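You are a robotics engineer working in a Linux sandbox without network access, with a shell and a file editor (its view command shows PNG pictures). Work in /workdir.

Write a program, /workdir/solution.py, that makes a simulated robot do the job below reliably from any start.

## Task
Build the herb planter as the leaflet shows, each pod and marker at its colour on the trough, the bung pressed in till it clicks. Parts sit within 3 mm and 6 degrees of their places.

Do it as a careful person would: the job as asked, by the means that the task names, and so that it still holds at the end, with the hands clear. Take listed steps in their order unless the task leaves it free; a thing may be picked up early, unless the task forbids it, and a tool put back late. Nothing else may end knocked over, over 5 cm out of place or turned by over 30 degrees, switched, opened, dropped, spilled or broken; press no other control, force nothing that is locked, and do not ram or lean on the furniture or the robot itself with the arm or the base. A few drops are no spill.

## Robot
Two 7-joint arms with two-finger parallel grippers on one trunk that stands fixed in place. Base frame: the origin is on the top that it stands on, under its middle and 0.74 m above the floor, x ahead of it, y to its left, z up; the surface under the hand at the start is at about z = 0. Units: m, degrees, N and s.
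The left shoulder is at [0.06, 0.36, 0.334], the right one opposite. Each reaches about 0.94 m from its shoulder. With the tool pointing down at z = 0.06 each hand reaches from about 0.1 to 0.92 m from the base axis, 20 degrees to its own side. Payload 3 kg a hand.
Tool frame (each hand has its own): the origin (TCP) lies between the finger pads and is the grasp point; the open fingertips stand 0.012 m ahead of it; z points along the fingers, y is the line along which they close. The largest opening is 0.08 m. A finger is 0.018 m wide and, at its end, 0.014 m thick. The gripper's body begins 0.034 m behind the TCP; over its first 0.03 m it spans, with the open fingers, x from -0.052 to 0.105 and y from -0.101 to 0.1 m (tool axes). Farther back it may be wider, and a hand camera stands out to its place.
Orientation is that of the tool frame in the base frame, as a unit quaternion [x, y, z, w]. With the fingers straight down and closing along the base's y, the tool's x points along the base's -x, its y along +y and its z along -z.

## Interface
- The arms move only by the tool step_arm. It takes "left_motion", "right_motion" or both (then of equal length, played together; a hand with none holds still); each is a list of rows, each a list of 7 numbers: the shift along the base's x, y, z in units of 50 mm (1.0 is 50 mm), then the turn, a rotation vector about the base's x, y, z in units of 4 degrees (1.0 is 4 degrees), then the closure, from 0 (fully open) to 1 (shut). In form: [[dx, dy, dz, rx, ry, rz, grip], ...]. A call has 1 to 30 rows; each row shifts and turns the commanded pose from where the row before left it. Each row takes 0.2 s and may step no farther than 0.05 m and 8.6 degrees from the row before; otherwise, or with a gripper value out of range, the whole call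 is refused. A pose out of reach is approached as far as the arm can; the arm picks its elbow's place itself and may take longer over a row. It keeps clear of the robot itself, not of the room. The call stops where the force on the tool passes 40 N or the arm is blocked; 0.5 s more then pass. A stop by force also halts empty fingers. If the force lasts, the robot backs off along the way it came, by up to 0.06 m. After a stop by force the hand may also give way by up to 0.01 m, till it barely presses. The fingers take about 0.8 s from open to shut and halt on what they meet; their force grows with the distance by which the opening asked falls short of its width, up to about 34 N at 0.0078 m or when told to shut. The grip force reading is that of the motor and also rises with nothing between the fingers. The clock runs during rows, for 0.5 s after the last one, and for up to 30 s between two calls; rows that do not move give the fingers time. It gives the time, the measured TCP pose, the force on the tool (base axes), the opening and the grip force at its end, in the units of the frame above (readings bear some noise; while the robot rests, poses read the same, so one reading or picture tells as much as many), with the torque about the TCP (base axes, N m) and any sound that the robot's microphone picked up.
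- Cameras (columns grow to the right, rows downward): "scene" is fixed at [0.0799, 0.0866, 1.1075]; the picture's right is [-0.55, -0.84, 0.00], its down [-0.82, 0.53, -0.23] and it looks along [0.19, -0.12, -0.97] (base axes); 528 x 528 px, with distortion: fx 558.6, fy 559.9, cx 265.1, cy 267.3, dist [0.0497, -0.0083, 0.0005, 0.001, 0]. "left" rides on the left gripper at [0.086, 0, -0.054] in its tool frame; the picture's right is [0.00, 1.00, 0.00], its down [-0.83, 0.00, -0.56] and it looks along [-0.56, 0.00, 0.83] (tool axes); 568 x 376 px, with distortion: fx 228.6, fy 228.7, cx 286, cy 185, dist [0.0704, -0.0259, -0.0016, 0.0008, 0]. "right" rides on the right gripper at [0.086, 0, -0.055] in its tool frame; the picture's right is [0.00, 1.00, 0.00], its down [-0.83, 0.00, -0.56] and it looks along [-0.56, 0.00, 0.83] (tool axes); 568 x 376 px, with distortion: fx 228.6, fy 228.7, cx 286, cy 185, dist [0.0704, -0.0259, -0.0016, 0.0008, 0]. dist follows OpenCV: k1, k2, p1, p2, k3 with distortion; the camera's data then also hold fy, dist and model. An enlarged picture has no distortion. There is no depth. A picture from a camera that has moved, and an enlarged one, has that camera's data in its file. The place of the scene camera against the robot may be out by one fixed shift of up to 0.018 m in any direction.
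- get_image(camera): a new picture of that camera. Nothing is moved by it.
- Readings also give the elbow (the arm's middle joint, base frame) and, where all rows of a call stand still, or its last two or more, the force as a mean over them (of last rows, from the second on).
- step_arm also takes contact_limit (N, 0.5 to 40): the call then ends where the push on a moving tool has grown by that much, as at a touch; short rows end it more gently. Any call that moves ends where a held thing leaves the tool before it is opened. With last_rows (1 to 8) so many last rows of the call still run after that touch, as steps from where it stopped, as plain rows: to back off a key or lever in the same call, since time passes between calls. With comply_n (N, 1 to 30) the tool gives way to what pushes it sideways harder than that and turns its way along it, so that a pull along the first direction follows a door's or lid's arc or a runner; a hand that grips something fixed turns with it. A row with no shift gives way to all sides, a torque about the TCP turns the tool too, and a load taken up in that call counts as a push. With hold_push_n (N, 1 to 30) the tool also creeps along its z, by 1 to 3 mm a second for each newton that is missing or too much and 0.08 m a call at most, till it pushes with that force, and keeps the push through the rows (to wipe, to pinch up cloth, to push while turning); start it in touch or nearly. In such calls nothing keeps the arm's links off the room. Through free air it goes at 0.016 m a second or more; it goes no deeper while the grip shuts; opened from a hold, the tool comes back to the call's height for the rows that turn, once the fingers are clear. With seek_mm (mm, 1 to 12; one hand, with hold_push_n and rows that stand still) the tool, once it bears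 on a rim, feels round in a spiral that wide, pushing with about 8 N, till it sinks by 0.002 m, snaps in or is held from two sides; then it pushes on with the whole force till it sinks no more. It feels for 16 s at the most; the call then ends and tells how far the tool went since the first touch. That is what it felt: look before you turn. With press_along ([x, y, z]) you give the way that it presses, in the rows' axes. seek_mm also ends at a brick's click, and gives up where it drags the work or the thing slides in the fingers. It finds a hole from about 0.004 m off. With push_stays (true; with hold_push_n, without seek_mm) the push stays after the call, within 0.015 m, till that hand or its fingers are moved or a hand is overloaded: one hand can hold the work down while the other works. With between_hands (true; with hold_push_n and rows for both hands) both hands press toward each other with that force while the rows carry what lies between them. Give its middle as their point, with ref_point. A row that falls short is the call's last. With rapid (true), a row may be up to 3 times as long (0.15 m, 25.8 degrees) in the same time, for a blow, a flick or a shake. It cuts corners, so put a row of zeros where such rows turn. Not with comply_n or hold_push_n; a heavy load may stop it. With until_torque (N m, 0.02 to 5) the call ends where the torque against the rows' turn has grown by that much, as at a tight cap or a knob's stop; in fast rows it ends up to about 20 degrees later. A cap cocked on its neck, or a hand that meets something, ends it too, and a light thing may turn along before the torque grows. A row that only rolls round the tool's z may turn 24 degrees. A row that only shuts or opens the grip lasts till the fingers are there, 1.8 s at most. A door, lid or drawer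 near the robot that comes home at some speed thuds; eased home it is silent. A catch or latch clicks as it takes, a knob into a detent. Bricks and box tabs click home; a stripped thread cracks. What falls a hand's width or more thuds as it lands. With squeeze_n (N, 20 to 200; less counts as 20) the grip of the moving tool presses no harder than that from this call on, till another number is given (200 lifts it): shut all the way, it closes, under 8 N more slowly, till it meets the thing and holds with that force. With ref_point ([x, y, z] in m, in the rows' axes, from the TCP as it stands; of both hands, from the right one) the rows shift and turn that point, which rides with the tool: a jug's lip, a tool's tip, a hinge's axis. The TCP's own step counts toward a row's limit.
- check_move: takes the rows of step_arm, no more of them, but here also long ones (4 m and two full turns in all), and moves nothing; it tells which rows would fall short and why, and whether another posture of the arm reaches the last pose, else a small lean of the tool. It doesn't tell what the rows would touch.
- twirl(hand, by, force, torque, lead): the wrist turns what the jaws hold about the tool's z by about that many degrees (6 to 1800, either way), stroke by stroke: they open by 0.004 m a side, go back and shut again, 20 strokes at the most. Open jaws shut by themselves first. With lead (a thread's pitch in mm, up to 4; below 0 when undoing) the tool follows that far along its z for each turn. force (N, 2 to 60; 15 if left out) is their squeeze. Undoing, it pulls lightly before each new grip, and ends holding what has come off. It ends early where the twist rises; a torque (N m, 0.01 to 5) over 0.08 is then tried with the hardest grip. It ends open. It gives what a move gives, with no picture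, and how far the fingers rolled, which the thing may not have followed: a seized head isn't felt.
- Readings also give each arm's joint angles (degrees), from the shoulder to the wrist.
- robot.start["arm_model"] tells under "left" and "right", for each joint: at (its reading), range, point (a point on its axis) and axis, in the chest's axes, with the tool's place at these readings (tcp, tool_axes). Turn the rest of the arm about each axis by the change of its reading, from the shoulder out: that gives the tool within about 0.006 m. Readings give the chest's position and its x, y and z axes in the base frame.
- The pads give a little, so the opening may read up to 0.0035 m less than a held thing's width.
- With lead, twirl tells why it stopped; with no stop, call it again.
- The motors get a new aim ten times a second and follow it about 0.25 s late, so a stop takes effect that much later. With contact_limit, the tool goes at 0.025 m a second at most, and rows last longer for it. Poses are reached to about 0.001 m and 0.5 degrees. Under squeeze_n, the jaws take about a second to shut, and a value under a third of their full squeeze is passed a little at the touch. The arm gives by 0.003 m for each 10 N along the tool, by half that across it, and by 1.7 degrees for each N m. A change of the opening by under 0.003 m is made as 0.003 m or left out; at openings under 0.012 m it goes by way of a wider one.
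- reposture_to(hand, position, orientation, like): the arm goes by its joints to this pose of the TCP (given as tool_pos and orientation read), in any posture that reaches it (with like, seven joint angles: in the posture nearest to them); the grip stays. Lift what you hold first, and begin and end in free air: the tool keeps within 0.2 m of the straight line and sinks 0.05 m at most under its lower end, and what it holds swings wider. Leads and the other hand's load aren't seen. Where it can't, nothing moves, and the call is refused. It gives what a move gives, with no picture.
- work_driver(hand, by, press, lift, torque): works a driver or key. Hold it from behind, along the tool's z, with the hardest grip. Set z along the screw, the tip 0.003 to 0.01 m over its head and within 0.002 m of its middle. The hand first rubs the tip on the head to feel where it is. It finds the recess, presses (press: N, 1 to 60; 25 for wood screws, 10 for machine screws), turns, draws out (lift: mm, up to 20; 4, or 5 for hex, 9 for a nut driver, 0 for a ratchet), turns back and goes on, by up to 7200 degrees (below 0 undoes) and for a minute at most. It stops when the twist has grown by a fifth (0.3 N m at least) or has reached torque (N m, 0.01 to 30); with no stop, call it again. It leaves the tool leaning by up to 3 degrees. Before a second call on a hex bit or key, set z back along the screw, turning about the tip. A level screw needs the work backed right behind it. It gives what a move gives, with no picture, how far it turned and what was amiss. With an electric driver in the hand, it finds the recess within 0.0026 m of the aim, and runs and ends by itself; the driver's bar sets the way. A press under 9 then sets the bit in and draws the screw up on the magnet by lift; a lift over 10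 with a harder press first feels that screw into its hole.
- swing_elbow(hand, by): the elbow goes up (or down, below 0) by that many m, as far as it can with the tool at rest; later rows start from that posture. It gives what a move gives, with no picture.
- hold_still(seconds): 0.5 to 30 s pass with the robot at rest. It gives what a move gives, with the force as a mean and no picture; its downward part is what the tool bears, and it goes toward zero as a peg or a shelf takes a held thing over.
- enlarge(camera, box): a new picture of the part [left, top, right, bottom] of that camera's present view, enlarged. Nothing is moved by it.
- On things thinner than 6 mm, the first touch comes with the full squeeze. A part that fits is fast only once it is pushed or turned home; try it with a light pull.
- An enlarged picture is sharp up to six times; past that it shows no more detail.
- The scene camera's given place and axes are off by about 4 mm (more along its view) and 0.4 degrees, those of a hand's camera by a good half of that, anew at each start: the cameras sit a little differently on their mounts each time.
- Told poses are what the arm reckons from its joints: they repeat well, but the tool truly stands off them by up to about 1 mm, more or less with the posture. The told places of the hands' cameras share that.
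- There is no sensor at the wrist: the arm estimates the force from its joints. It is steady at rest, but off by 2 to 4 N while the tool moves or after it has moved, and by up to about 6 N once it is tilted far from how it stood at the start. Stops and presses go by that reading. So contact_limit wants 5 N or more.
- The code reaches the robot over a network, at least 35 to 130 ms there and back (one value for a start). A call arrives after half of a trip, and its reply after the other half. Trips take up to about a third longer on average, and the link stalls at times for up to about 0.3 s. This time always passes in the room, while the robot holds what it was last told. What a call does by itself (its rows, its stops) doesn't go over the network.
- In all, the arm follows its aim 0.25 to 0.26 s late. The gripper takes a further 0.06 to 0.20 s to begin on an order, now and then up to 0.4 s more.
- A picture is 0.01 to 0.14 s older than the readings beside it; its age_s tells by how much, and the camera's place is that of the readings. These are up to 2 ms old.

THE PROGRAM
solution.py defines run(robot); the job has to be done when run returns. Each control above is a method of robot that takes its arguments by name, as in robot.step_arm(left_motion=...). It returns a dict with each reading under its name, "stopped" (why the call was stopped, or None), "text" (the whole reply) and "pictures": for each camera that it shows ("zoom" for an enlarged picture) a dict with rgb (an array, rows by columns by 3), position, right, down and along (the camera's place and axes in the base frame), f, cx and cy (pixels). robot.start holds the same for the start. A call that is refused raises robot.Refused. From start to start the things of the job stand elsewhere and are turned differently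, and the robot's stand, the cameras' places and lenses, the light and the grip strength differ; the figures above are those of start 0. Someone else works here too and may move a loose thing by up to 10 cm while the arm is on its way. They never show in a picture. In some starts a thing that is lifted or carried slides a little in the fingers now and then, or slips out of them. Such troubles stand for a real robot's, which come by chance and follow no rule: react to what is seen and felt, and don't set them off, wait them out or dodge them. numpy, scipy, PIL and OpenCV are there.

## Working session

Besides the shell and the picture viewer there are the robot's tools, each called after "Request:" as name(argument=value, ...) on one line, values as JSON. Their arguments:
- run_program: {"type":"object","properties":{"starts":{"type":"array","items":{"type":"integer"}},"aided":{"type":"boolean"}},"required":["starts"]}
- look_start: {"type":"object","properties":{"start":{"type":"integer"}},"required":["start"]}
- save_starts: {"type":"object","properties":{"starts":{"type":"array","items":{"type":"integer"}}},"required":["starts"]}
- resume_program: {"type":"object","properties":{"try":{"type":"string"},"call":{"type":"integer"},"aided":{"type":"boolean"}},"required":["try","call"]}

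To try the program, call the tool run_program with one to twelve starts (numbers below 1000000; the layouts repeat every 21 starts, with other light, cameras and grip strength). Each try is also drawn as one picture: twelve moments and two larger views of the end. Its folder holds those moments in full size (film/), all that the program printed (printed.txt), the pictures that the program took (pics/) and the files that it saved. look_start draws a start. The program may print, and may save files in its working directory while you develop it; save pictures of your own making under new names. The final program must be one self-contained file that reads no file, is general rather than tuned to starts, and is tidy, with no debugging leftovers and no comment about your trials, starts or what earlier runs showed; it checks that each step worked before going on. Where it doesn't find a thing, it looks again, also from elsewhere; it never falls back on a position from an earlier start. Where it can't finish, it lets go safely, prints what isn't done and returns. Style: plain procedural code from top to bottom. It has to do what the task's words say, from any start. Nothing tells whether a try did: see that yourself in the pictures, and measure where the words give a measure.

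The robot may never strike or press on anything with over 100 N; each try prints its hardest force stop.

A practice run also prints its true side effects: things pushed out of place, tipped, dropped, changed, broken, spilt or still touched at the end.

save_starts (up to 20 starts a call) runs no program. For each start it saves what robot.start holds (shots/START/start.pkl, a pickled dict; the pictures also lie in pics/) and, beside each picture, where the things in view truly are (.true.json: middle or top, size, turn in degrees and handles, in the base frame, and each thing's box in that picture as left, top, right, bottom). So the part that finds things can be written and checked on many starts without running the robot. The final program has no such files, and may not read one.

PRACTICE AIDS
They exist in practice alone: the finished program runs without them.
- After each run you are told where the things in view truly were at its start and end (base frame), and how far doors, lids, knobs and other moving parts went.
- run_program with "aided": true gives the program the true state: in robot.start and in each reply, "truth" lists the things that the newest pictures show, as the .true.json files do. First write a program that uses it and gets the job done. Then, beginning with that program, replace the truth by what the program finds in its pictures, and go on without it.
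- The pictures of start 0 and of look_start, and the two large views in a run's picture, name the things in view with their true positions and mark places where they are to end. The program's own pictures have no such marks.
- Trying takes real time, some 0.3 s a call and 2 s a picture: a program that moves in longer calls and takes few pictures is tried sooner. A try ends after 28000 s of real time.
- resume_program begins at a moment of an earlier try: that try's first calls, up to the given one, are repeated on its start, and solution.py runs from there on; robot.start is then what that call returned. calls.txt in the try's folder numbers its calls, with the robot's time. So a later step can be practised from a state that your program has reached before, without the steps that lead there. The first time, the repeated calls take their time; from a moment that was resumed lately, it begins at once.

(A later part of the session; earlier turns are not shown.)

View /workdir/dev/mont0.png

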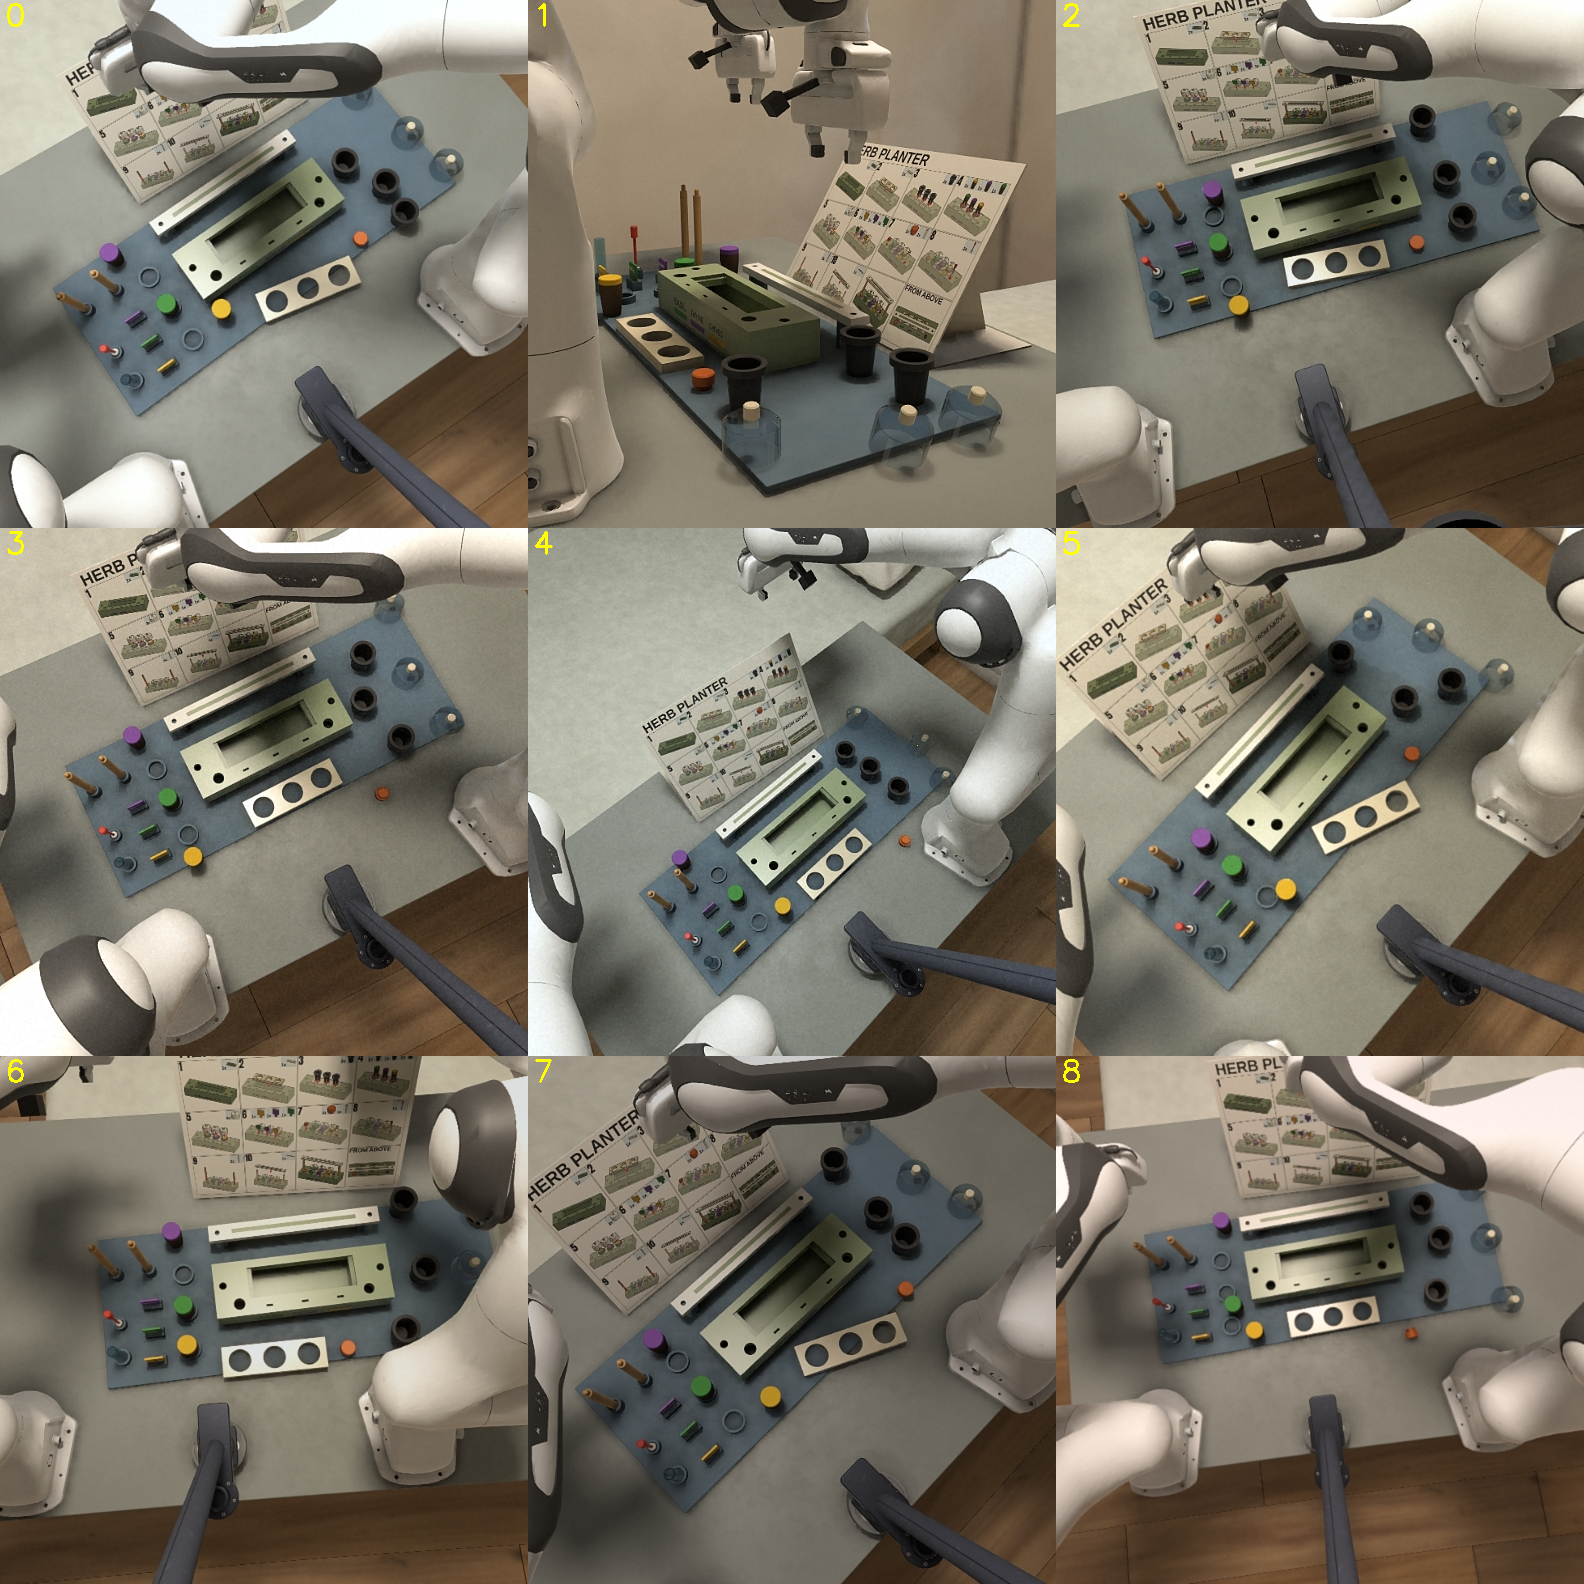

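View /workdir/dev/mont1.png

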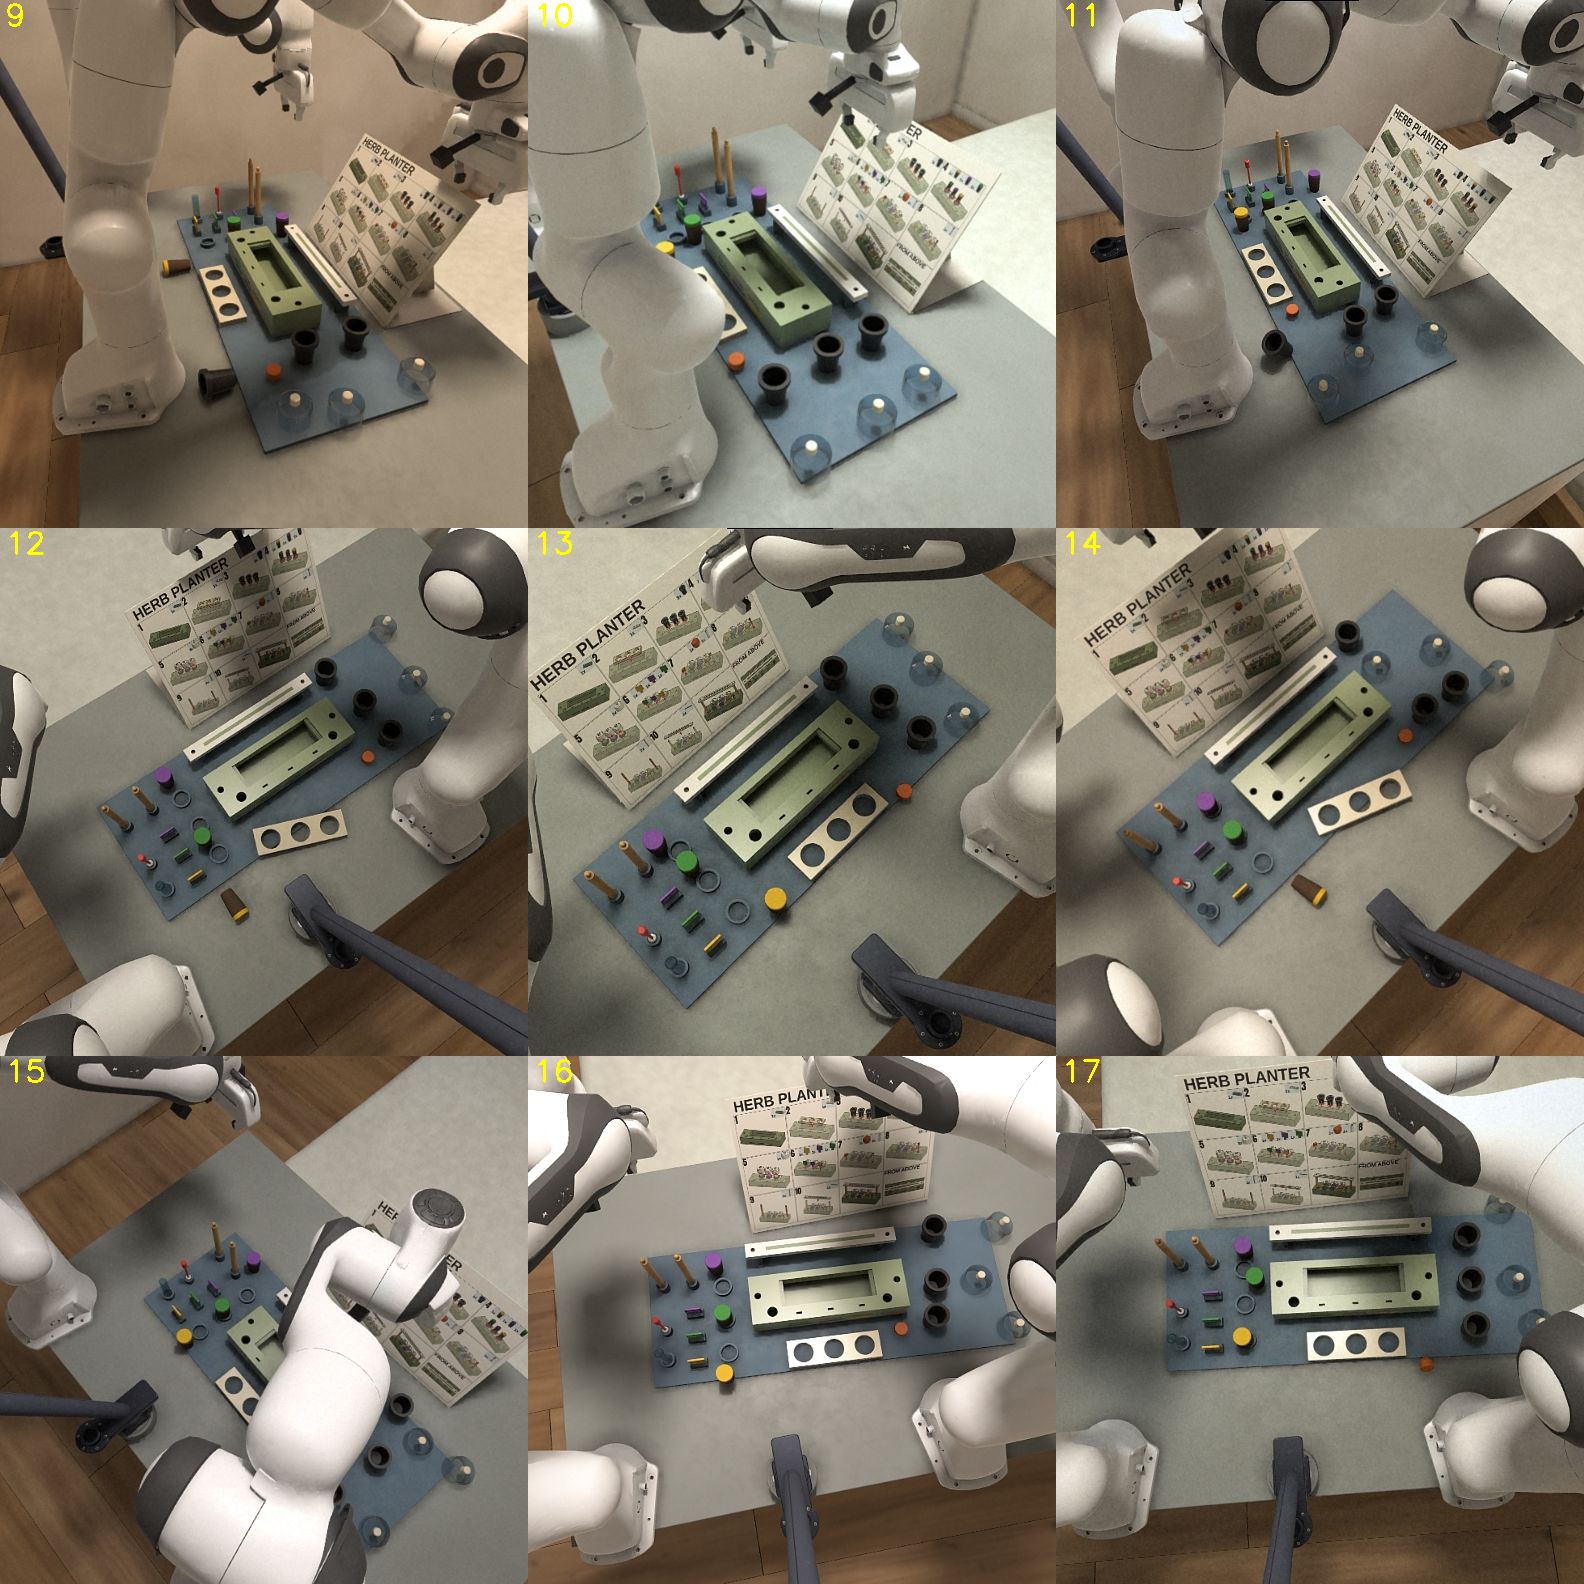

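```bash
cd /workdir; python3 - <<'E'
import json,numpy as np
for s in range(20):
    T={}
    names=set()
    for c in ['scene','left','right']:
        t=json.load(open(f'shots/{s}/pics/000_{c}.true.json'))['things']
        names|={x['name'] for x in t}
    t=json.load(open(f'shots/{s}/pics/000_scene.true.json'))['things']
    tr=[x for x in t if 'trough' in x['name']][0]
    a=np.radians(tr['yaw']); R=np.array([[np.cos(a),np.sin(a)],[-np.sin(a),np.cos(a)]])
    print(s,len(t),len(names),tr['centre'],tr['yaw'])
    print('    ',' | '.join(f"{x['name'].replace('seedling ','').replace('pot ','')} {np.round(1000*R@(np.array(x['centre'][:2])-tr['centre'][:2])).astype(int)} z{int(x['foot_top_z'][0]*1000)} {'%d'%(x['yaw']-tr['yaw']) if 'plate' in x['name'] else ''}" for x in t[1:]))
E
```

```text
0 16 12 [0.348, -0.083, 0.041] -87.0
     plate [  10 -145] z10 166 | basket [254 -70] z10  | dome [ 387 -110] z10  | basil pod [-225  -17] z10  | basil marker [-290  -53] z11  | basket [ 245 -140] z10  | dome [369  -9] z10  | thyme pod [-257  126] z10  | thyme marker [-290    2] z11  | basket [217  11] z10  | dome [342 123] z10  | chives pod [-150  -86] z10  | chives marker [-290 -108] z11  | gauge tube [-355  -93] z10  | level float [-355  -27] z10 
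1 16 12 [0.364, -0.108, 0.041] -88.0
     plate [   0 -114] z10 0 | basket [235 -94] z10  | dome [ 329 -134] z10  | basil pod [-207   11] z10  | basil marker [-290  -53] z11  | basket [312  83] z10  | dome [401   0] z-1  | thyme pod [-254  118] z10  | thyme marker [-290    2] z11  | basket [217  78] z10  | dome [402  92] z-2  | chives pod [-164 -130] z10  | chives marker [-290 -108] z11  | gauge tube [-355  -93] z10  | level float [-355  -28] z10 
2 16 12 [0.362, -0.133, 0.041] -91.0
     plate [ -19 -104] z10 -5 | basket [235 -94] z10  | dome [363 -91] z10  | basil pod [-225  -16] z10  | basil marker [-290  -51] z11  | basket [235  -2] z10  | dome [330  -2] z10  | thyme pod [-211   90] z10  | thyme marker [-290    4] z11  | basket [230 127] z10  | dome [405  92] z-3  | chives pod [-218 -143] z10  | chives marker [-290 -106] z11  | gauge tube [-355  -90] z10  | level float [-356  -25] z10 
3 16 12 [0.362, 0.001, 0.041] -89.0
     plate [   1 -114] z10 0 | basket [ 240 -118] z10  | dome [ 348 -128] z10  | basil pod [-224  -20] z10  | basil marker [-289  -55] z11  | basket [212 -15] z10  | dome [330   0] z10  | thyme pod [-235  124] z10  | thyme marker [-290    0] z11  | basket [257  72] z10  | dome [371 153] z0  | chives pod [-230 -145] z10  | chives marker [-289 -110] z11  | gauge tube [-354  -96] z10  | level float [-355  -31] z10 
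4 16 12 [0.308, -0.08, 0.041] -90.0
     plate [   0 -114] z10 0 | basket [245 -88] z10  | dome [ 360 -147] z10  | basil pod [-225  -18] z10  | basil marker [-290  -53] z11  | basket [235  -1] z10  | dome [401 -39] z-2  | thyme pod [-268  133] z10  | thyme marker [-290    2] z11  | basket [222  75] z10  | dome [335 138] z10  | chives pod [-166 -111] z10  | chives marker [-290 -108] z11  | gauge tube [-355  -93] z10  | level float [-355  -28] z10 
5 16 12 [0.353, -0.109, 0.041] -87.0
     plate [   4 -137] z10 -23 | basket [223 -52] z10  | dome [ 397 -155] z-2  | basil pod [-225  -18] z10  | basil marker [-290  -53] z11  | basket [309 -97] z10  | dome [378   4] z10  | thyme pod [-225   57] z10  | thyme marker [-290    2] z11  | basket [219 104] z10  | dome [320 116] z10  | chives pod [-196 -117] z10  | chives marker [-291 -108] z11  | gauge tube [-355  -93] z10  | level float [-356  -27] z10 
6 16 13 [0.289, -0.176, 0.041] -87.0
     plate [ -69 -129] z10 -1 | basket [ 177 -112] z10  | basil pod [-225  -17] z10  | basil marker [-290  -52] z11  | basket [234  -1] z10  | dome [329  -1] z10  | thyme pod [-234  128] z10  | thyme marker [-290    3] z11  | basket [218 139] z10  | chives pod [-225  -92] z10  | chives marker [-291 -107] z11  | gauge tube [-355  -92] z10  | level float [-356  -26] z10  | lamp post [-291   73] z10  | lamp post [-356   73] z10 
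7 16 12 [0.362, -0.143, 0.041] -90.0
     plate [  22 -141] z10 155 | basket [232 -73] z10  | dome [383 -98] z10  | basil pod [-225  -18] z10  | basil marker [-290  -53] z11  | basket [235   0] z10  | dome [350   8] z10  | thyme pod [-229  102] z10  | thyme marker [-290    2] z11  | basket [250 131] z10  | dome [352 167] z-3  | chives pod [-153 -114] z10  | chives marker [-290 -108] z11  | gauge tube [-355  -93] z10  | level float [-355  -28] z10 
8 16 12 [0.354, -0.04, 0.041] -87.0
     plate [   0 -114] z10 0 | basket [ 227 -103] z10  | dome [ 386 -147] z-3  | basil pod [-207  -55] z10  | basil marker [-290  -54] z11  | basket [259   8] z10  | dome [368  -2] z10  | thyme pod [-203  130] z10  | thyme marker [-290    1] z11  | basket [235  91] z10  | dome [366 122] z10  | chives pod [-170 -119] z10  | chives marker [-290 -109] z11  | gauge tube [-354  -95] z10  | level float [-355  -29] z10 
9 16 12 [0.362, -0.175, 0.041] -89.0
     plate [   0 -114] z10 0 | basket [ 242 -185] z-13  | dome [349 -84] z10  | basil pod [-225  -17] z10  | basil marker [-290  -52] z11  | basket [234 -15] z10  | dome [372  -2] z10  | thyme pod [-201  111] z10  | thyme marker [-290    3] z11  | basket [236  90] z10  | dome [351 147] z10  | chives pod [-143 -190] z-11  | chives marker [-291 -107] z11  | gauge tube [-356  -91] z10  | level float [-356  -26] z10 
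10 16 12 [0.347, -0.116, 0.041] -90.0
     plate [   1 -114] z10 0 | basket [ 247 -108] z10  | dome [ 376 -120] z10  | basil pod [-197  -63] z10  | basil marker [-289  -56] z11  | basket [235   1] z10  | dome [367   4] z10  | thyme pod [-222  109] z10  | thyme marker [-290   -1] z11  | basket [234  93] z10  | dome [355 103] z10  | chives pod [-136 -146] z10  | chives marker [-289 -111] z11  | level float [-354  -31] z10  | lamp post [-290   69] z10 
11 16 12 [0.352, -0.138, 0.041] -88.0
     plate [   0 -114] z10 0 | basket [ 216 -165] z-8  | dome [ 343 -128] z10  | basil pod [-225  -18] z10  | basil marker [-290  -53] z11  | basket [235   0] z10  | dome [311 -35] z10  | thyme pod [-268  144] z10  | thyme marker [-290    2] z11  | basket [214  89] z10  | dome [331 128] z10  | chives pod [-189 -106] z10  | chives marker [-290 -108] z11  | gauge tube [-355  -93] z10  | level float [-355  -28] z10 
12 16 12 [0.31, -0.137, 0.041] -90.0
     plate [ -56 -156] z0 -21 | basket [235 -94] z10  | dome [ 357 -137] z10  | basil pod [-234  -52] z10  | basil marker [-290  -53] z11  | basket [235  -2] z10  | dome [373 -17] z10  | thyme pod [-230  107] z10  | thyme marker [-290    2] z11  | basket [211 112] z10  | dome [407 133] z-2  | chives pod [-259 -198] z-7  | chives marker [-290 -108] z11  | gauge tube [-355  -93] z10  | level float [-355  -28] z10 
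13 16 12 [0.355, -0.123, 0.041] -89.0
     plate [   0 -114] z10 0 | basket [235 -92] z10  | dome [ 321 -125] z10  | basil pod [-233   16] z10  | basil marker [-290  -55] z11  | basket [235   0] z10  | dome [358  -3] z10  | thyme pod [-249   83] z10  | thyme marker [-290    0] z11  | basket [212 109] z10  | dome [387  96] z10  | chives pod [-170 -132] z10  | chives marker [-290 -110] z11  | gauge tube [-355  -95] z10  | level float [-355  -30] z10 
14 16 12 [0.364, -0.124, 0.041] -89.0
     plate [  -8 -140] z10 159 | basket [213 -98] z10  | dome [ 385 -153] z-2  | basil pod [-225  -17] z10  | basil marker [-290  -51] z11  | basket [ 292 -107] z10  | dome [336 -21] z10  | thyme pod [-225   58] z10  | thyme marker [-290    4] z11  | basket [219 124] z10  | dome [220  39] z10  | chives pod [-198 -190] z-8  | chives marker [-291 -106] z11  | gauge tube [-356  -91] z10  | level float [-356  -26] z10 
15 16 12 [0.329, -0.171, 0.041] -92.0
     plate [  -1 -114] z10 0 | basket [ 254 -102] z10  | dome [365 -85] z10  | basil pod [-226  -17] z10  | basil marker [-290  -52] z11  | basket [264  24] z10  | dome [300 119] z10  | thyme pod [-272  120] z10  | thyme marker [-290    3] z11  | basket [218 140] z10  | dome [399 144] z-3  | chives pod [-221 -133] z10  | chives marker [-290 -107] z11  | gauge tube [-356  -91] z10  | level float [-355  -26] z10 
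16 16 12 [0.349, -0.144, 0.041] -94.0
     plate [   1 -114] z10 0 | basket [220 -76] z10  | dome [ 386 -112] z10  | basil pod [-224  -19] z10  | basil marker [-290  -54] z11  | basket [236   0] z10  | dome [331   1] z10  | thyme pod [-235   99] z10  | thyme marker [-290    1] z11  | basket [253 124] z10  | dome [406 121] z-1  | chives pod [-231 -146] z10  | chives marker [-289 -109] z11  | gauge tube [-354  -95] z10  | level float [-355  -30] z10 
17 16 12 [0.358, -0.148, 0.041] -91.0
     plate [   0 -114] z10 0 | basket [235 -95] z10  | dome [364 -96] z10  | basil pod [-197   28] z10  | basil marker [-290  -52] z11  | basket [235  -3] z10  | dome [330  -3] z10  | thyme pod [-219   91] z10  | thyme marker [-289    3] z11  | basket [235  89] z10  | dome [321 160] z-3  | chives pod [-225  -92] z10  | chives marker [-290 -107] z11  | gauge tube [-355  -92] z10  | level float [-355  -27] z10 
18 16 12 [0.288, -0.087, 0.041] -88.0
     plate [  -1 -114] z10 0 | basket [ 224 -100] z10  | dome [ 347 -131] z10  | basil pod [-225  -17] z10  | basil marker [-290  -51] z11  | basket [235  -2] z10  | dome [359  12] z10  | thyme pod [-266  142] z10  | thyme marker [-290    4] z11  | basket [235  90] z10  | dome [379 101] z10  | chives pod [-225  -91] z10  | chives marker [-291 -106] z11  | gauge tube [-355  -91] z10  | level float [-355  -26] z10 
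19 16 13 [0.357, -0.135, 0.041] -88.0
     plate [ -20 -139] z10 21 | basket [ 244 -141] z10  | basil pod [-225  -18] z10  | basil marker [-290  -53] z11  | basket [235  -1] z10  | thyme pod [-213   91] z10  | thyme marker [-290    2] z11  | basket [211  72] z10  | dome [330  91] z10  | chives pod [-167 -134] z10  | chives marker [-290 -108] z11  | gauge tube [-354  -93] z10  | level float [-355  -28] z10  | lamp post [-290   72] z10  | lamp post [-355   72] z10 
```

```bash
cd /workdir; cat > solution.py <<'E'
import numpy as np, cv2, pickle
def run(robot):
    r = robot.step_arm(right_motion=[[-0.2,0,-0.2,0,0,0,0]]*4)
    print(r['text']); print(r.keys(), r['pictures'].keys())
    r = robot.get_image(camera='right')
    print(r['text'])
    for i,box in enumerate([[20,100,420,340],[30,100,230,220],[220,100,420,220],[30,200,230,320],[220,200,420,320]]):
        r = robot.enlarge(camera='right', box=box)
        p = r['pictures']['zoom']
        print(r['text'], {k:(v if k!='rgb' else v.shape) for k,v in p.items()})
E
```

```text
(no output)
```

Request:
run_program(starts=[0], aided=true)

```text
start 0: the program ran to its end; ended at 2 s after 7 calls; force stops 0; side effects: none; picture: runs/003_start0/film.png
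truly, at the start (base frame, m): herb planter trough middle [0.348, -0.083, 0.041], turned -87.0 degrees; pot plate middle [0.204, -0.101, 0.018], turned 79.0 degrees; pot basket middle [0.291, -0.34, 0.038], turned -77.0 degrees; seedling dome middle [0.258, -0.475, 0.037], turned 178.0 degrees; basil pod middle [0.319, 0.141, 0.042], turned -87.0 degrees; basil marker middle [0.28, 0.204, 0.034], turned -87.0 degrees; pot basket middle [0.221, -0.335, 0.038], turned 93.0 degrees; seedling dome middle [0.358, -0.452, 0.037], turned -9.0 degrees; thyme pod middle [0.46, 0.18, 0.042], turned -155.0 degrees; thyme marker middle [0.335, 0.207, 0.034], turned -87.0 degrees; pot basket middle [0.37, -0.299, 0.038], turned 141.0 degrees; seedling dome middle [0.489, -0.418, 0.037], turned -102.0 degrees; chives pod middle [0.254, 0.062, 0.042], turned -102.0 degrees; chives marker middle [0.225, 0.201, 0.034], turned -87.0 degrees; gauge tube middle [0.237, 0.267, 0.052], turned -87.0 degrees; level float middle [0.302, 0.27, 0.06], turned -87.0 degrees
truly, at the end (base frame, m): herb planter trough middle [0.348, -0.083, 0.041], turned -87.0 degrees; pot plate middle [0.204, -0.101, 0.018], turned 79.0 degrees; pot basket middle [0.291, -0.34, 0.038], turned -77.0 degrees; seedling dome middle [0.258, -0.475, 0.037], turned 178.0 degrees; basil pod middle [0.319, 0.141, 0.042], turned -87.0 degrees; basil marker middle [0.28, 0.204, 0.034], turned -87.0 degrees; pot basket middle [0.221, -0.335, 0.038], turned 93.0 degrees; seedling dome middle [0.358, -0.452, 0.037], turned -9.0 degrees; thyme pod middle [0.46, 0.18, 0.042], turned -155.0 degrees; thyme marker middle [0.335, 0.207, 0.034], turned -87.0 degrees; pot basket middle [0.37, -0.299, 0.038], turned 141.0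 degrees; seedling dome middle [0.489, -0.418, 0.037], turned -102.0 degrees; chives pod middle [0.254, 0.062, 0.042], turned -102.0 degrees; chives marker middle [0.225, 0.201, 0.034], turned -87.0 degrees; gauge tube middle [0.237, 0.267, 0.052], turned -87.0 degrees; level float middle [0.302, 0.27, 0.06], turned -87.0 degrees
56, 0.655]
right_tool_pos: [0.492, -0.0624, 0.326]
right_orientation: [0.001, 1.0, 0.001, 0.0]
right_contact_force: [-0.7, 0.6, 0.5]
right_moment: [-0.02, -0.12, -0.13]
right_opening: 0.0799
right_gripper_force: 0.0
right_joint angles: [28.6, -3.5, 5.8, 123.7, 0.5, 59.8, 34.3]
right_elbow: [0.1112, -0.3228, 0.6539]
right joints allow a turn about the tool's z of: [80.0, -240.0]
chest position: [-0.0001, -0.0001, 0.334]
chest axes: [[1.0, 0.0, 0.0], [0.0, 1.0, 0.0], [0.0, 0.0, 1.0]]
dict_keys(['stopped', 'text', 't', 'left_tool_pos', 'left_orientation', 'left_contact_force', 'left_moment', 'left_opening', 'left_gripper_force', 'left_joint angles', 'left_elbow', 'right_tool_pos', 'right_orientation', 'right_contact_force', 'right_moment', 'right_opening', 'right_gripper_force', 'right_joint angles', 'right_elbow', "right joints allow a turn about the tool's z of", 'chest position', 'chest axes', 'truth', 'pictures']) dict_keys([])
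taken
1.47 times; it has an f, cx and cy of its own {'position': array([ 0.406 , -0.0616,  0.38  ]), 'right': array([0.002, 1.   , 0.002]), 'down': array([ 0.828 , -0.0028,  0.5607]), 'along': array([ 5.607e-01,  6.000e-04, -8.280e-01]), 'f': 335.7, 'cx': 375.5, 'cy': 138.6, 'age_s': 0.031, 'rgb': (377, 568, 3)}
2.99 times; it has an f, cx and cy of its own {'position': array([ 0.406 , -0.0616,  0.38  ]), 'right': array([0.0019, 1.    , 0.002 ]), 'down': array([ 0.828 , -0.0027,  0.5606]), 'along': array([ 5.606e-01,  7.000e-04, -8.280e-01]), 'f': 683.8, 'cx': 733.3, 'cy': 261.3, 'age_s': 0.034, 'rgb': (377, 568, 3)}
2.89 times; it has an f, cx and cy of its own {'position': array([ 0.4061, -0.0617,  0.3801]), 'right': array([0.0019, 1.    , 0.002 ]), 'down': array([ 0.8281, -0.0027,  0.5605]), 'along': array([ 5.605e-01,  6.000e-04, -8.281e-01]), 'f': 660.4, 'cx': 189.4, 'cy': 258.9, 'age_s': 0.027, 'rgb': (377, 568, 3)}
2.98 times; it has an f, cx and cy of its own {'position': array([ 0.4061, -0.0617,  0.38  ]), 'right': array([0.0019, 1.    , 0.0019]), 'down': array([ 0.8282, -0.0027,  0.5604]), 'along': array([ 5.604e-01,  6.000e-04, -8.282e-01]), 'f': 681.4, 'cx': 731.5, 'cy': -30.9, 'age_s': 0.04, 'rgb': (377, 568, 3)}
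2.89 times; it has an f, cx and cy of its own {'position': array([ 0.4061, -0.0617,  0.3801]), 'right': array([0.0019, 1.    , 0.0019]), 'down': array([ 0.8282, -0.0027,  0.5603]), 'along': array([ 5.603e-01,  6.000e-04, -8.282e-01]), 'f': 659.8, 'cx': 189.4, 'cy': -24.2, 'age_s': 0.043, 'rgb': (377, 568, 3)}
```

```bash
cd /workdir; ls runs/003_start0 runs/003_start0/pics; cat runs/003_start0/calls.txt; python3 - <<'E'
import cv2,glob,numpy as np
f=sorted(glob.glob('runs/003_start0/pics/*zoom*.png'))
print(f)
ims=[cv2.imread(x)[::-1,::-1] for x in f]
cv2.imwrite('dev/v.png',np.vstack([np.hstack([ims[4],ims[3]]),np.hstack([ims[2],ims[1]])]))
E
```

```text
runs/003_start0:
calls.txt
film
film.png
pics
printed.txt
solution.py

runs/003_start0/pics:
000_left.json
000_left.png
000_right.json
000_right.png
000_scene.json
000_scene.png
002_right.json
002_right.png
003_zoom.json
003_zoom.png
004_zoom.json
004_zoom.png
005_zoom.json
005_zoom.png
006_zoom.json
006_zoom.png
007_zoom.json
007_zoom.png
1 1.4 s step_arm
2 1.4 s get_image
3 1.5 s enlarge
4 1.5 s enlarge
5 1.6 s enlarge
6 1.7 s enlarge
7 1.8 s enlarge
['runs/003_start0/pics/003_zoom.png', 'runs/003_start0/pics/004_zoom.png', 'runs/003_start0/pics/005_zoom.png', 'runs/003_start0/pics/006_zoom.png', 'runs/003_start0/pics/007_zoom.png']
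```

View /workdir/dev/v.png

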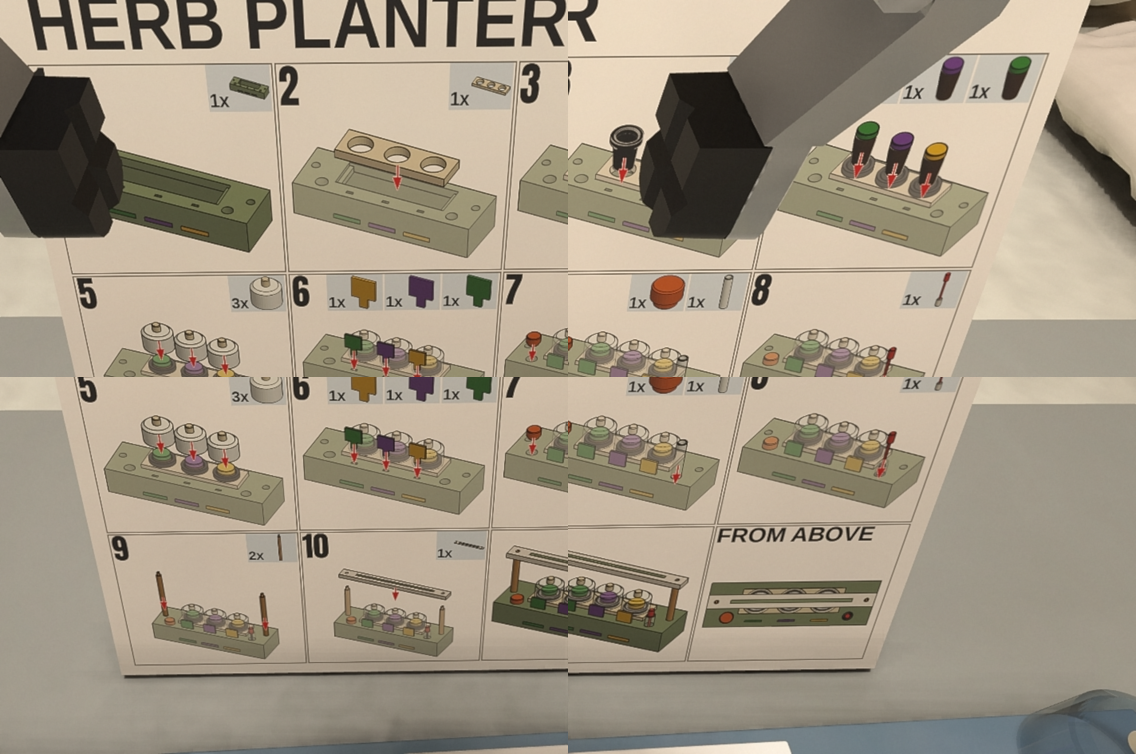

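```bash
cd /workdir; cat > dev/xlib.py <<'E'
import numpy as np, cv2, pickle, time
from scipy.spatial.transform import Rotation as Rot
S={}
CAM_P=np.array([0.086,0,-0.0545]); 
a_=np.arctan2(0.5605,0.8282)
CAM_R=np.array([[0,1,0],[-np.cos(a_),0,-np.sin(a_)],[-np.sin(a_),0,np.cos(a_)]]).T
DOWN=np.diag([-1.,1,-1])
def rz(a): return Rot.from_euler('z',a,degrees=True).as_matrix()
def ry(a): return Rot.from_euler('y',a,degrees=True).as_matrix()
def rx(a): return Rot.from_euler('x',a,degrees=True).as_matrix()
def init(robot):
    S['robot']=robot; S['r']=robot.start; S['grip']={'left':0,'right':0}; S['log']=[]
def pose(h):
    r=S['r']; return np.array(r[h+'_tool_pos']),Rot.from_quat(r[h+'_orientation']).as_matrix()
def move(h,p,R,grip=None,step=0.04,turn=7,still=0,**kw):
    p0,R0=pose(h)
    if grip is not None: S['grip'][h]=grip
    d=np.array(p)-p0; w=Rot.from_matrix(R@R0.T).as_rotvec(degrees=True)
    n=int(max(1,np.ceil(np.linalg.norm(d)/step),np.ceil(np.linalg.norm(w)/turn)))
    rows=[list(d/n/0.05)+list(w/n/4)+[S['grip'][h]]]*n+[[0]*6+[S['grip'][h]]]*still
    for i in range(0,len(rows),30):
        r=S['robot'].step_arm(**{h+'_motion':rows[i:i+30]},**kw); S['r']=r
        if r['stopped']: print('stopped',r['stopped']); break
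    p1,R1=pose(h)
    print('t',r['t'],h,'err',np.round(1000*(p1-p),1),np.round(Rot.from_matrix(R1@R.T).as_rotvec(degrees=True),1),'q',r[h+'_joint angles'],'F',r[h+'_contact_force'],'open',r[h+'_opening'])
    return r
def snap(h,name,box=None):
    r=S['robot'].get_image(camera=h) if box is None else S['robot'].enlarge(camera=h,box=[float(b) for b in box])
    p=list(r['pictures'].values())[0]
    S['log'].append(dict(name=name,hand=h,pic=p,read={k:v for k,v in S['r'].items() if k not in('pictures',)},truth=r.get('truth')))
    return p
def zoom_at(h,name,X,size):
    p,R=pose(h); c=p+R@CAM_P; Rc=R@CAM_R
    v=Rc.T@(np.array(X)-c); x,y=v[:2]/v[2]; r2=x*x+y*y; k=1+0.0704*r2-0.0259*r2*r2
    u,w=286+228.6*x*k,185+228.6*y*k; hw=max(47,228.6*size/v[2]/2); hh=hw*376/568
    u=np.clip(u,hw,568-hw); w=np.clip(w,hh,376-hh)
    return snap(h,name,[u-hw,w-hh,u+hw,w+hh])
def view(h,X,dist,yaw,pitch,off=0,still=2):
    """tool pose so that X lies on the camera axis (off deg above); pitch: tool tilt about y (0: down, + looks more level)"""
    R=rz(yaw)@ry(-pitch)@DOWN; Rc=R@CAM_R
    d=Rc@np.array([0,-np.sin(np.radians(off)),np.cos(np.radians(off))])
    p=np.array(X)-dist*d-R@CAM_P
    return move(h,p,R,still=still)
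def save(name='log.pkl'): pickle.dump(S['log'],open(name,'wb'))
E
cat > dev/e1.py <<'E'
def run(robot):
    init(robot); t0=time.time()
    T=np.array([0.348,-0.083,0.072])
    move('right',[0.45,-0.6,0.35],DOWN)
    h='left'
    move(h,[0.42,0.1,0.35],DOWN)
    for i,(yaw,pitch,dist,off) in enumerate([(0,0,0.30,10),(0,-25,0.28,5),(-45,0,0.28,10),(-90,0,0.28,10),(-135,-10,0.28,10),(-90,-20,0.28,10),(0,-10,0.3,10),(40,0,0.3,10)]):
        view(h,T,dist,yaw,pitch,off)
        snap(h,f'T{i}')
        for j,u in enumerate([-0.11,0,0.11]):
            zoom_at(h,f'T{i}_{j}',T+rz(-87)@[u,0,-0.01],0.2)
    view(h,T,0.33,0,0,10)
    for nm,X in [('plate',[0.204,-0.101,0.02])]:
        view(h,X,0.25,0,-15,15); snap(h,nm); zoom_at(h,nm+'z',X,0.24)
    view(h,[0.29,0.2,0.04],0.33,-30,0,10); snap(h,'L')
    for nm,X,s in [('basil',[0.319,0.141,0.04],.14),('marker',[0.28,0.204,0.034],.14),('tube',[0.237,0.267,0.052],.15),('float',[0.302,0.27,0.06],.16),('post',[0.40,0.245,0.08],.3)]:
        zoom_at(h,nm,X,s)
    print(time.time()-t0)
    save()
E
cat dev/xlib.py dev/e1.py > solution.py
```

```text
(no output)
```

Request:
run_program(starts=[0], aided=true)

```text
start 0: the program ran to its end; ended at 35 s after 53 calls; force stops 0; side effects: none; picture: runs/004_start0/film.png
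truly, at the start (base frame, m): herb planter trough middle [0.348, -0.083, 0.041], turned -87.0 degrees; pot plate middle [0.204, -0.101, 0.018], turned 79.0 degrees; pot basket middle [0.291, -0.34, 0.038], turned -77.0 degrees; seedling dome middle [0.258, -0.475, 0.037], turned 178.0 degrees; basil pod middle [0.319, 0.141, 0.042], turned -87.0 degrees; basil marker middle [0.28, 0.204, 0.034], turned -87.0 degrees; pot basket middle [0.221, -0.335, 0.038], turned 93.0 degrees; seedling dome middle [0.358, -0.452, 0.037], turned -9.0 degrees; thyme pod middle [0.46, 0.18, 0.042], turned -155.0 degrees; thyme marker middle [0.335, 0.207, 0.034], turned -87.0 degrees; pot basket middle [0.37, -0.299, 0.038], turned 141.0 degrees; seedling dome middle [0.489, -0.418, 0.037], turned -102.0 degrees; chives pod middle [0.254, 0.062, 0.042], turned -102.0 degrees; chives marker middle [0.225, 0.201, 0.034], turned -87.0 degrees; gauge tube middle [0.237, 0.267, 0.052], turned -87.0 degrees; level float middle [0.302, 0.27, 0.06], turned -87.0 degrees
truly, at the end (base frame, m): herb planter trough middle [0.348, -0.083, 0.041], turned -87.0 degrees; pot plate middle [0.204, -0.101, 0.018], turned 79.0 degrees; pot basket middle [0.291, -0.34, 0.038], turned -77.0 degrees; seedling dome middle [0.258, -0.475, 0.037], turned 178.0 degrees; basil pod middle [0.319, 0.141, 0.042], turned -87.0 degrees; basil marker middle [0.28, 0.204, 0.034], turned -87.0 degrees; pot basket middle [0.221, -0.335, 0.038], turned 93.0 degrees; seedling dome middle [0.358, -0.452, 0.037], turned -9.0 degrees; thyme pod middle [0.46, 0.18, 0.042], turned -155.0 degrees; thyme marker middle [0.335, 0.207, 0.034], turned -87.0 degrees; pot basket middle [0.37, -0.299, 0.038], turned 141.0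 degrees; seedling dome middle [0.489, -0.418, 0.037], turned -102.0 degrees; chives pod middle [0.254, 0.062, 0.042], turned -102.0 degrees; chives marker middle [0.225, 0.201, 0.034], turned -87.0 degrees; gauge tube middle [0.237, 0.267, 0.052], turned -87.0 degrees; level float middle [0.302, 0.27, 0.06], turned -87.0 degrees
t 3.5 right err [ 0.1 -0.1 -0.1] [ 0.2  0.  -0.1] q [3.5, -19.3, -32.6, 133.3, -11.3, 63.6, -22.5] F [0.3, 1.9, 0.0] open 0.0799
t 5.6 left err [-1.1  0.4  0.3] [0.1 0.  0. ] q [14.7, -20.1, 19.7, 136.0, 7.3, 63.2, 29.9] F [0.0, 1.5, -0.5] open 0.0799
t 7.8 left err [ 0.  -0.3 -0.4] [ 0.1  0.  -0.1] q [22.4, -4.7, 37.5, 129.3, 3.5, 54.5, 57.7] F [1.6, 1.9, 0.5] open 0.0799
t 9.8 left err [ 0.2  0.6 -0.7] [-0.1 -0.   0.2] q [17.7, 15.6, 32.5, 110.2, 11.3, 73.1, 45.8] F [1.0, 0.8, -0.3] open 0.0799
t 12.7 left err [ 0.1 -0.2  0.8] [-0.   0.3 -0. ] q [20.1, -4.9, 37.1, 132.3, 4.0, 51.7, 9.6] F [0.2, 0.4, -0.3] open 0.0799
t 15.4 left err [ 0.2 -0.2 -0.1] [ 0.2 -0.1  0.2] q [21.2, -3.7, 33.8, 131.5, 2.4, 51.7, -36.4] F [-1.0, -0.1, -0.2] open 0.0799
t 18.0 left err [-0.  -0.1  0. ] [-0.1  0.1  0.1] q [24.2, 2.5, 36.4, 124.5, -13.1, 56.8, -66.8] F [0.4, 2.9, -0.5] open 0.0799
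t 20.6 left err [ 0.2  0.7 -0.7] [-0.3  0.  -0.2] q [32.8, 19.1, 32.9, 103.5, -18.5, 79.5, -17.9] F [-0.3, 1.8, 0.3] open 0.0799
t 24.6 left err [0.9 0.1 0.7] [-0.1  0.6  0.1] q [28.9, 2.7, 25.5, 120.1, 8.2, 63.7, 50.5] F [-1.1, 0.3, 0.4] open 0.0799
t 27.1 left err [-0.7  0.   0.2] [ 0.3 -0.1 -0. ] q [32.7, 0.3, 28.4, 124.4, -0.5, 55.5, 101.4] F [0.5, 0.9, -0.1] open 0.0799
t 29.5 left err [ 0.6 -0.1 -0.1] [ 0.1  0.1 -0.1] q [34.0, -7.3, 26.9, 128.2, 3.9, 58.5, 58.6] F [0.7, 0.7, -1.4] open 0.0799
t 31.3 left err [-0.3 -0.1  0.2] [ 0.  -0.2  0. ] q [35.4, 7.6, 28.4, 131.3, 12.8, 49.3, 54.8] F [-0.3, 1.0, 0.8] open 0.0799
t 34.2 left err [-0.2  0.6 -1.2] [-0.1 -0.2  0.3] q [30.2, -63.7, 6.0, 173.9, 5.6, 69.6, 1.3] F [-0.7, -0.9, -0.6] open 0.0799
40.872697830200195
```

```bash
cd /workdir; cat > dev/show.py <<'E'
import pickle,sys,cv2,numpy as np
def grid(ims,n=3,path='dev/v.png',scale=1):
    h=max(i.shape[0] for i in ims); w=max(i.shape[1] for i in ims)
    ims=[cv2.copyMakeBorder(i,0,h-i.shape[0],0,w-i.shape[1],cv2.BORDER_CONSTANT) for i in ims]
    while len(ims)%n: ims.append(np.zeros_like(ims[0]))
    g=np.vstack([np.hstack(ims[i:i+n]) for i in range(0,len(ims),n)])
    if scale!=1: g=cv2.resize(g,None,fx=scale,fy=scale,interpolation=cv2.INTER_AREA)
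    cv2.imwrite(path,g)
if __name__=='__main__':
    L={e['name']:e for e in pickle.load(open(sys.argv[1],'rb'))}
    ims=[]
    for n in sys.argv[2:]:
        im=L[n]['pic']['rgb'][::-1,::-1,::-1].copy(); cv2.putText(im,n,(5,20),0,.6,(0,255,255),2); ims.append(im)
    grid(ims,3 if len(ims)>4 else 2)
E
python3 dev/show.py runs/004_start0/log.pkl T0 T0_0 T0_2 T1 T3_1 platez L basil marker tube float post
```

```text
(no output)
```

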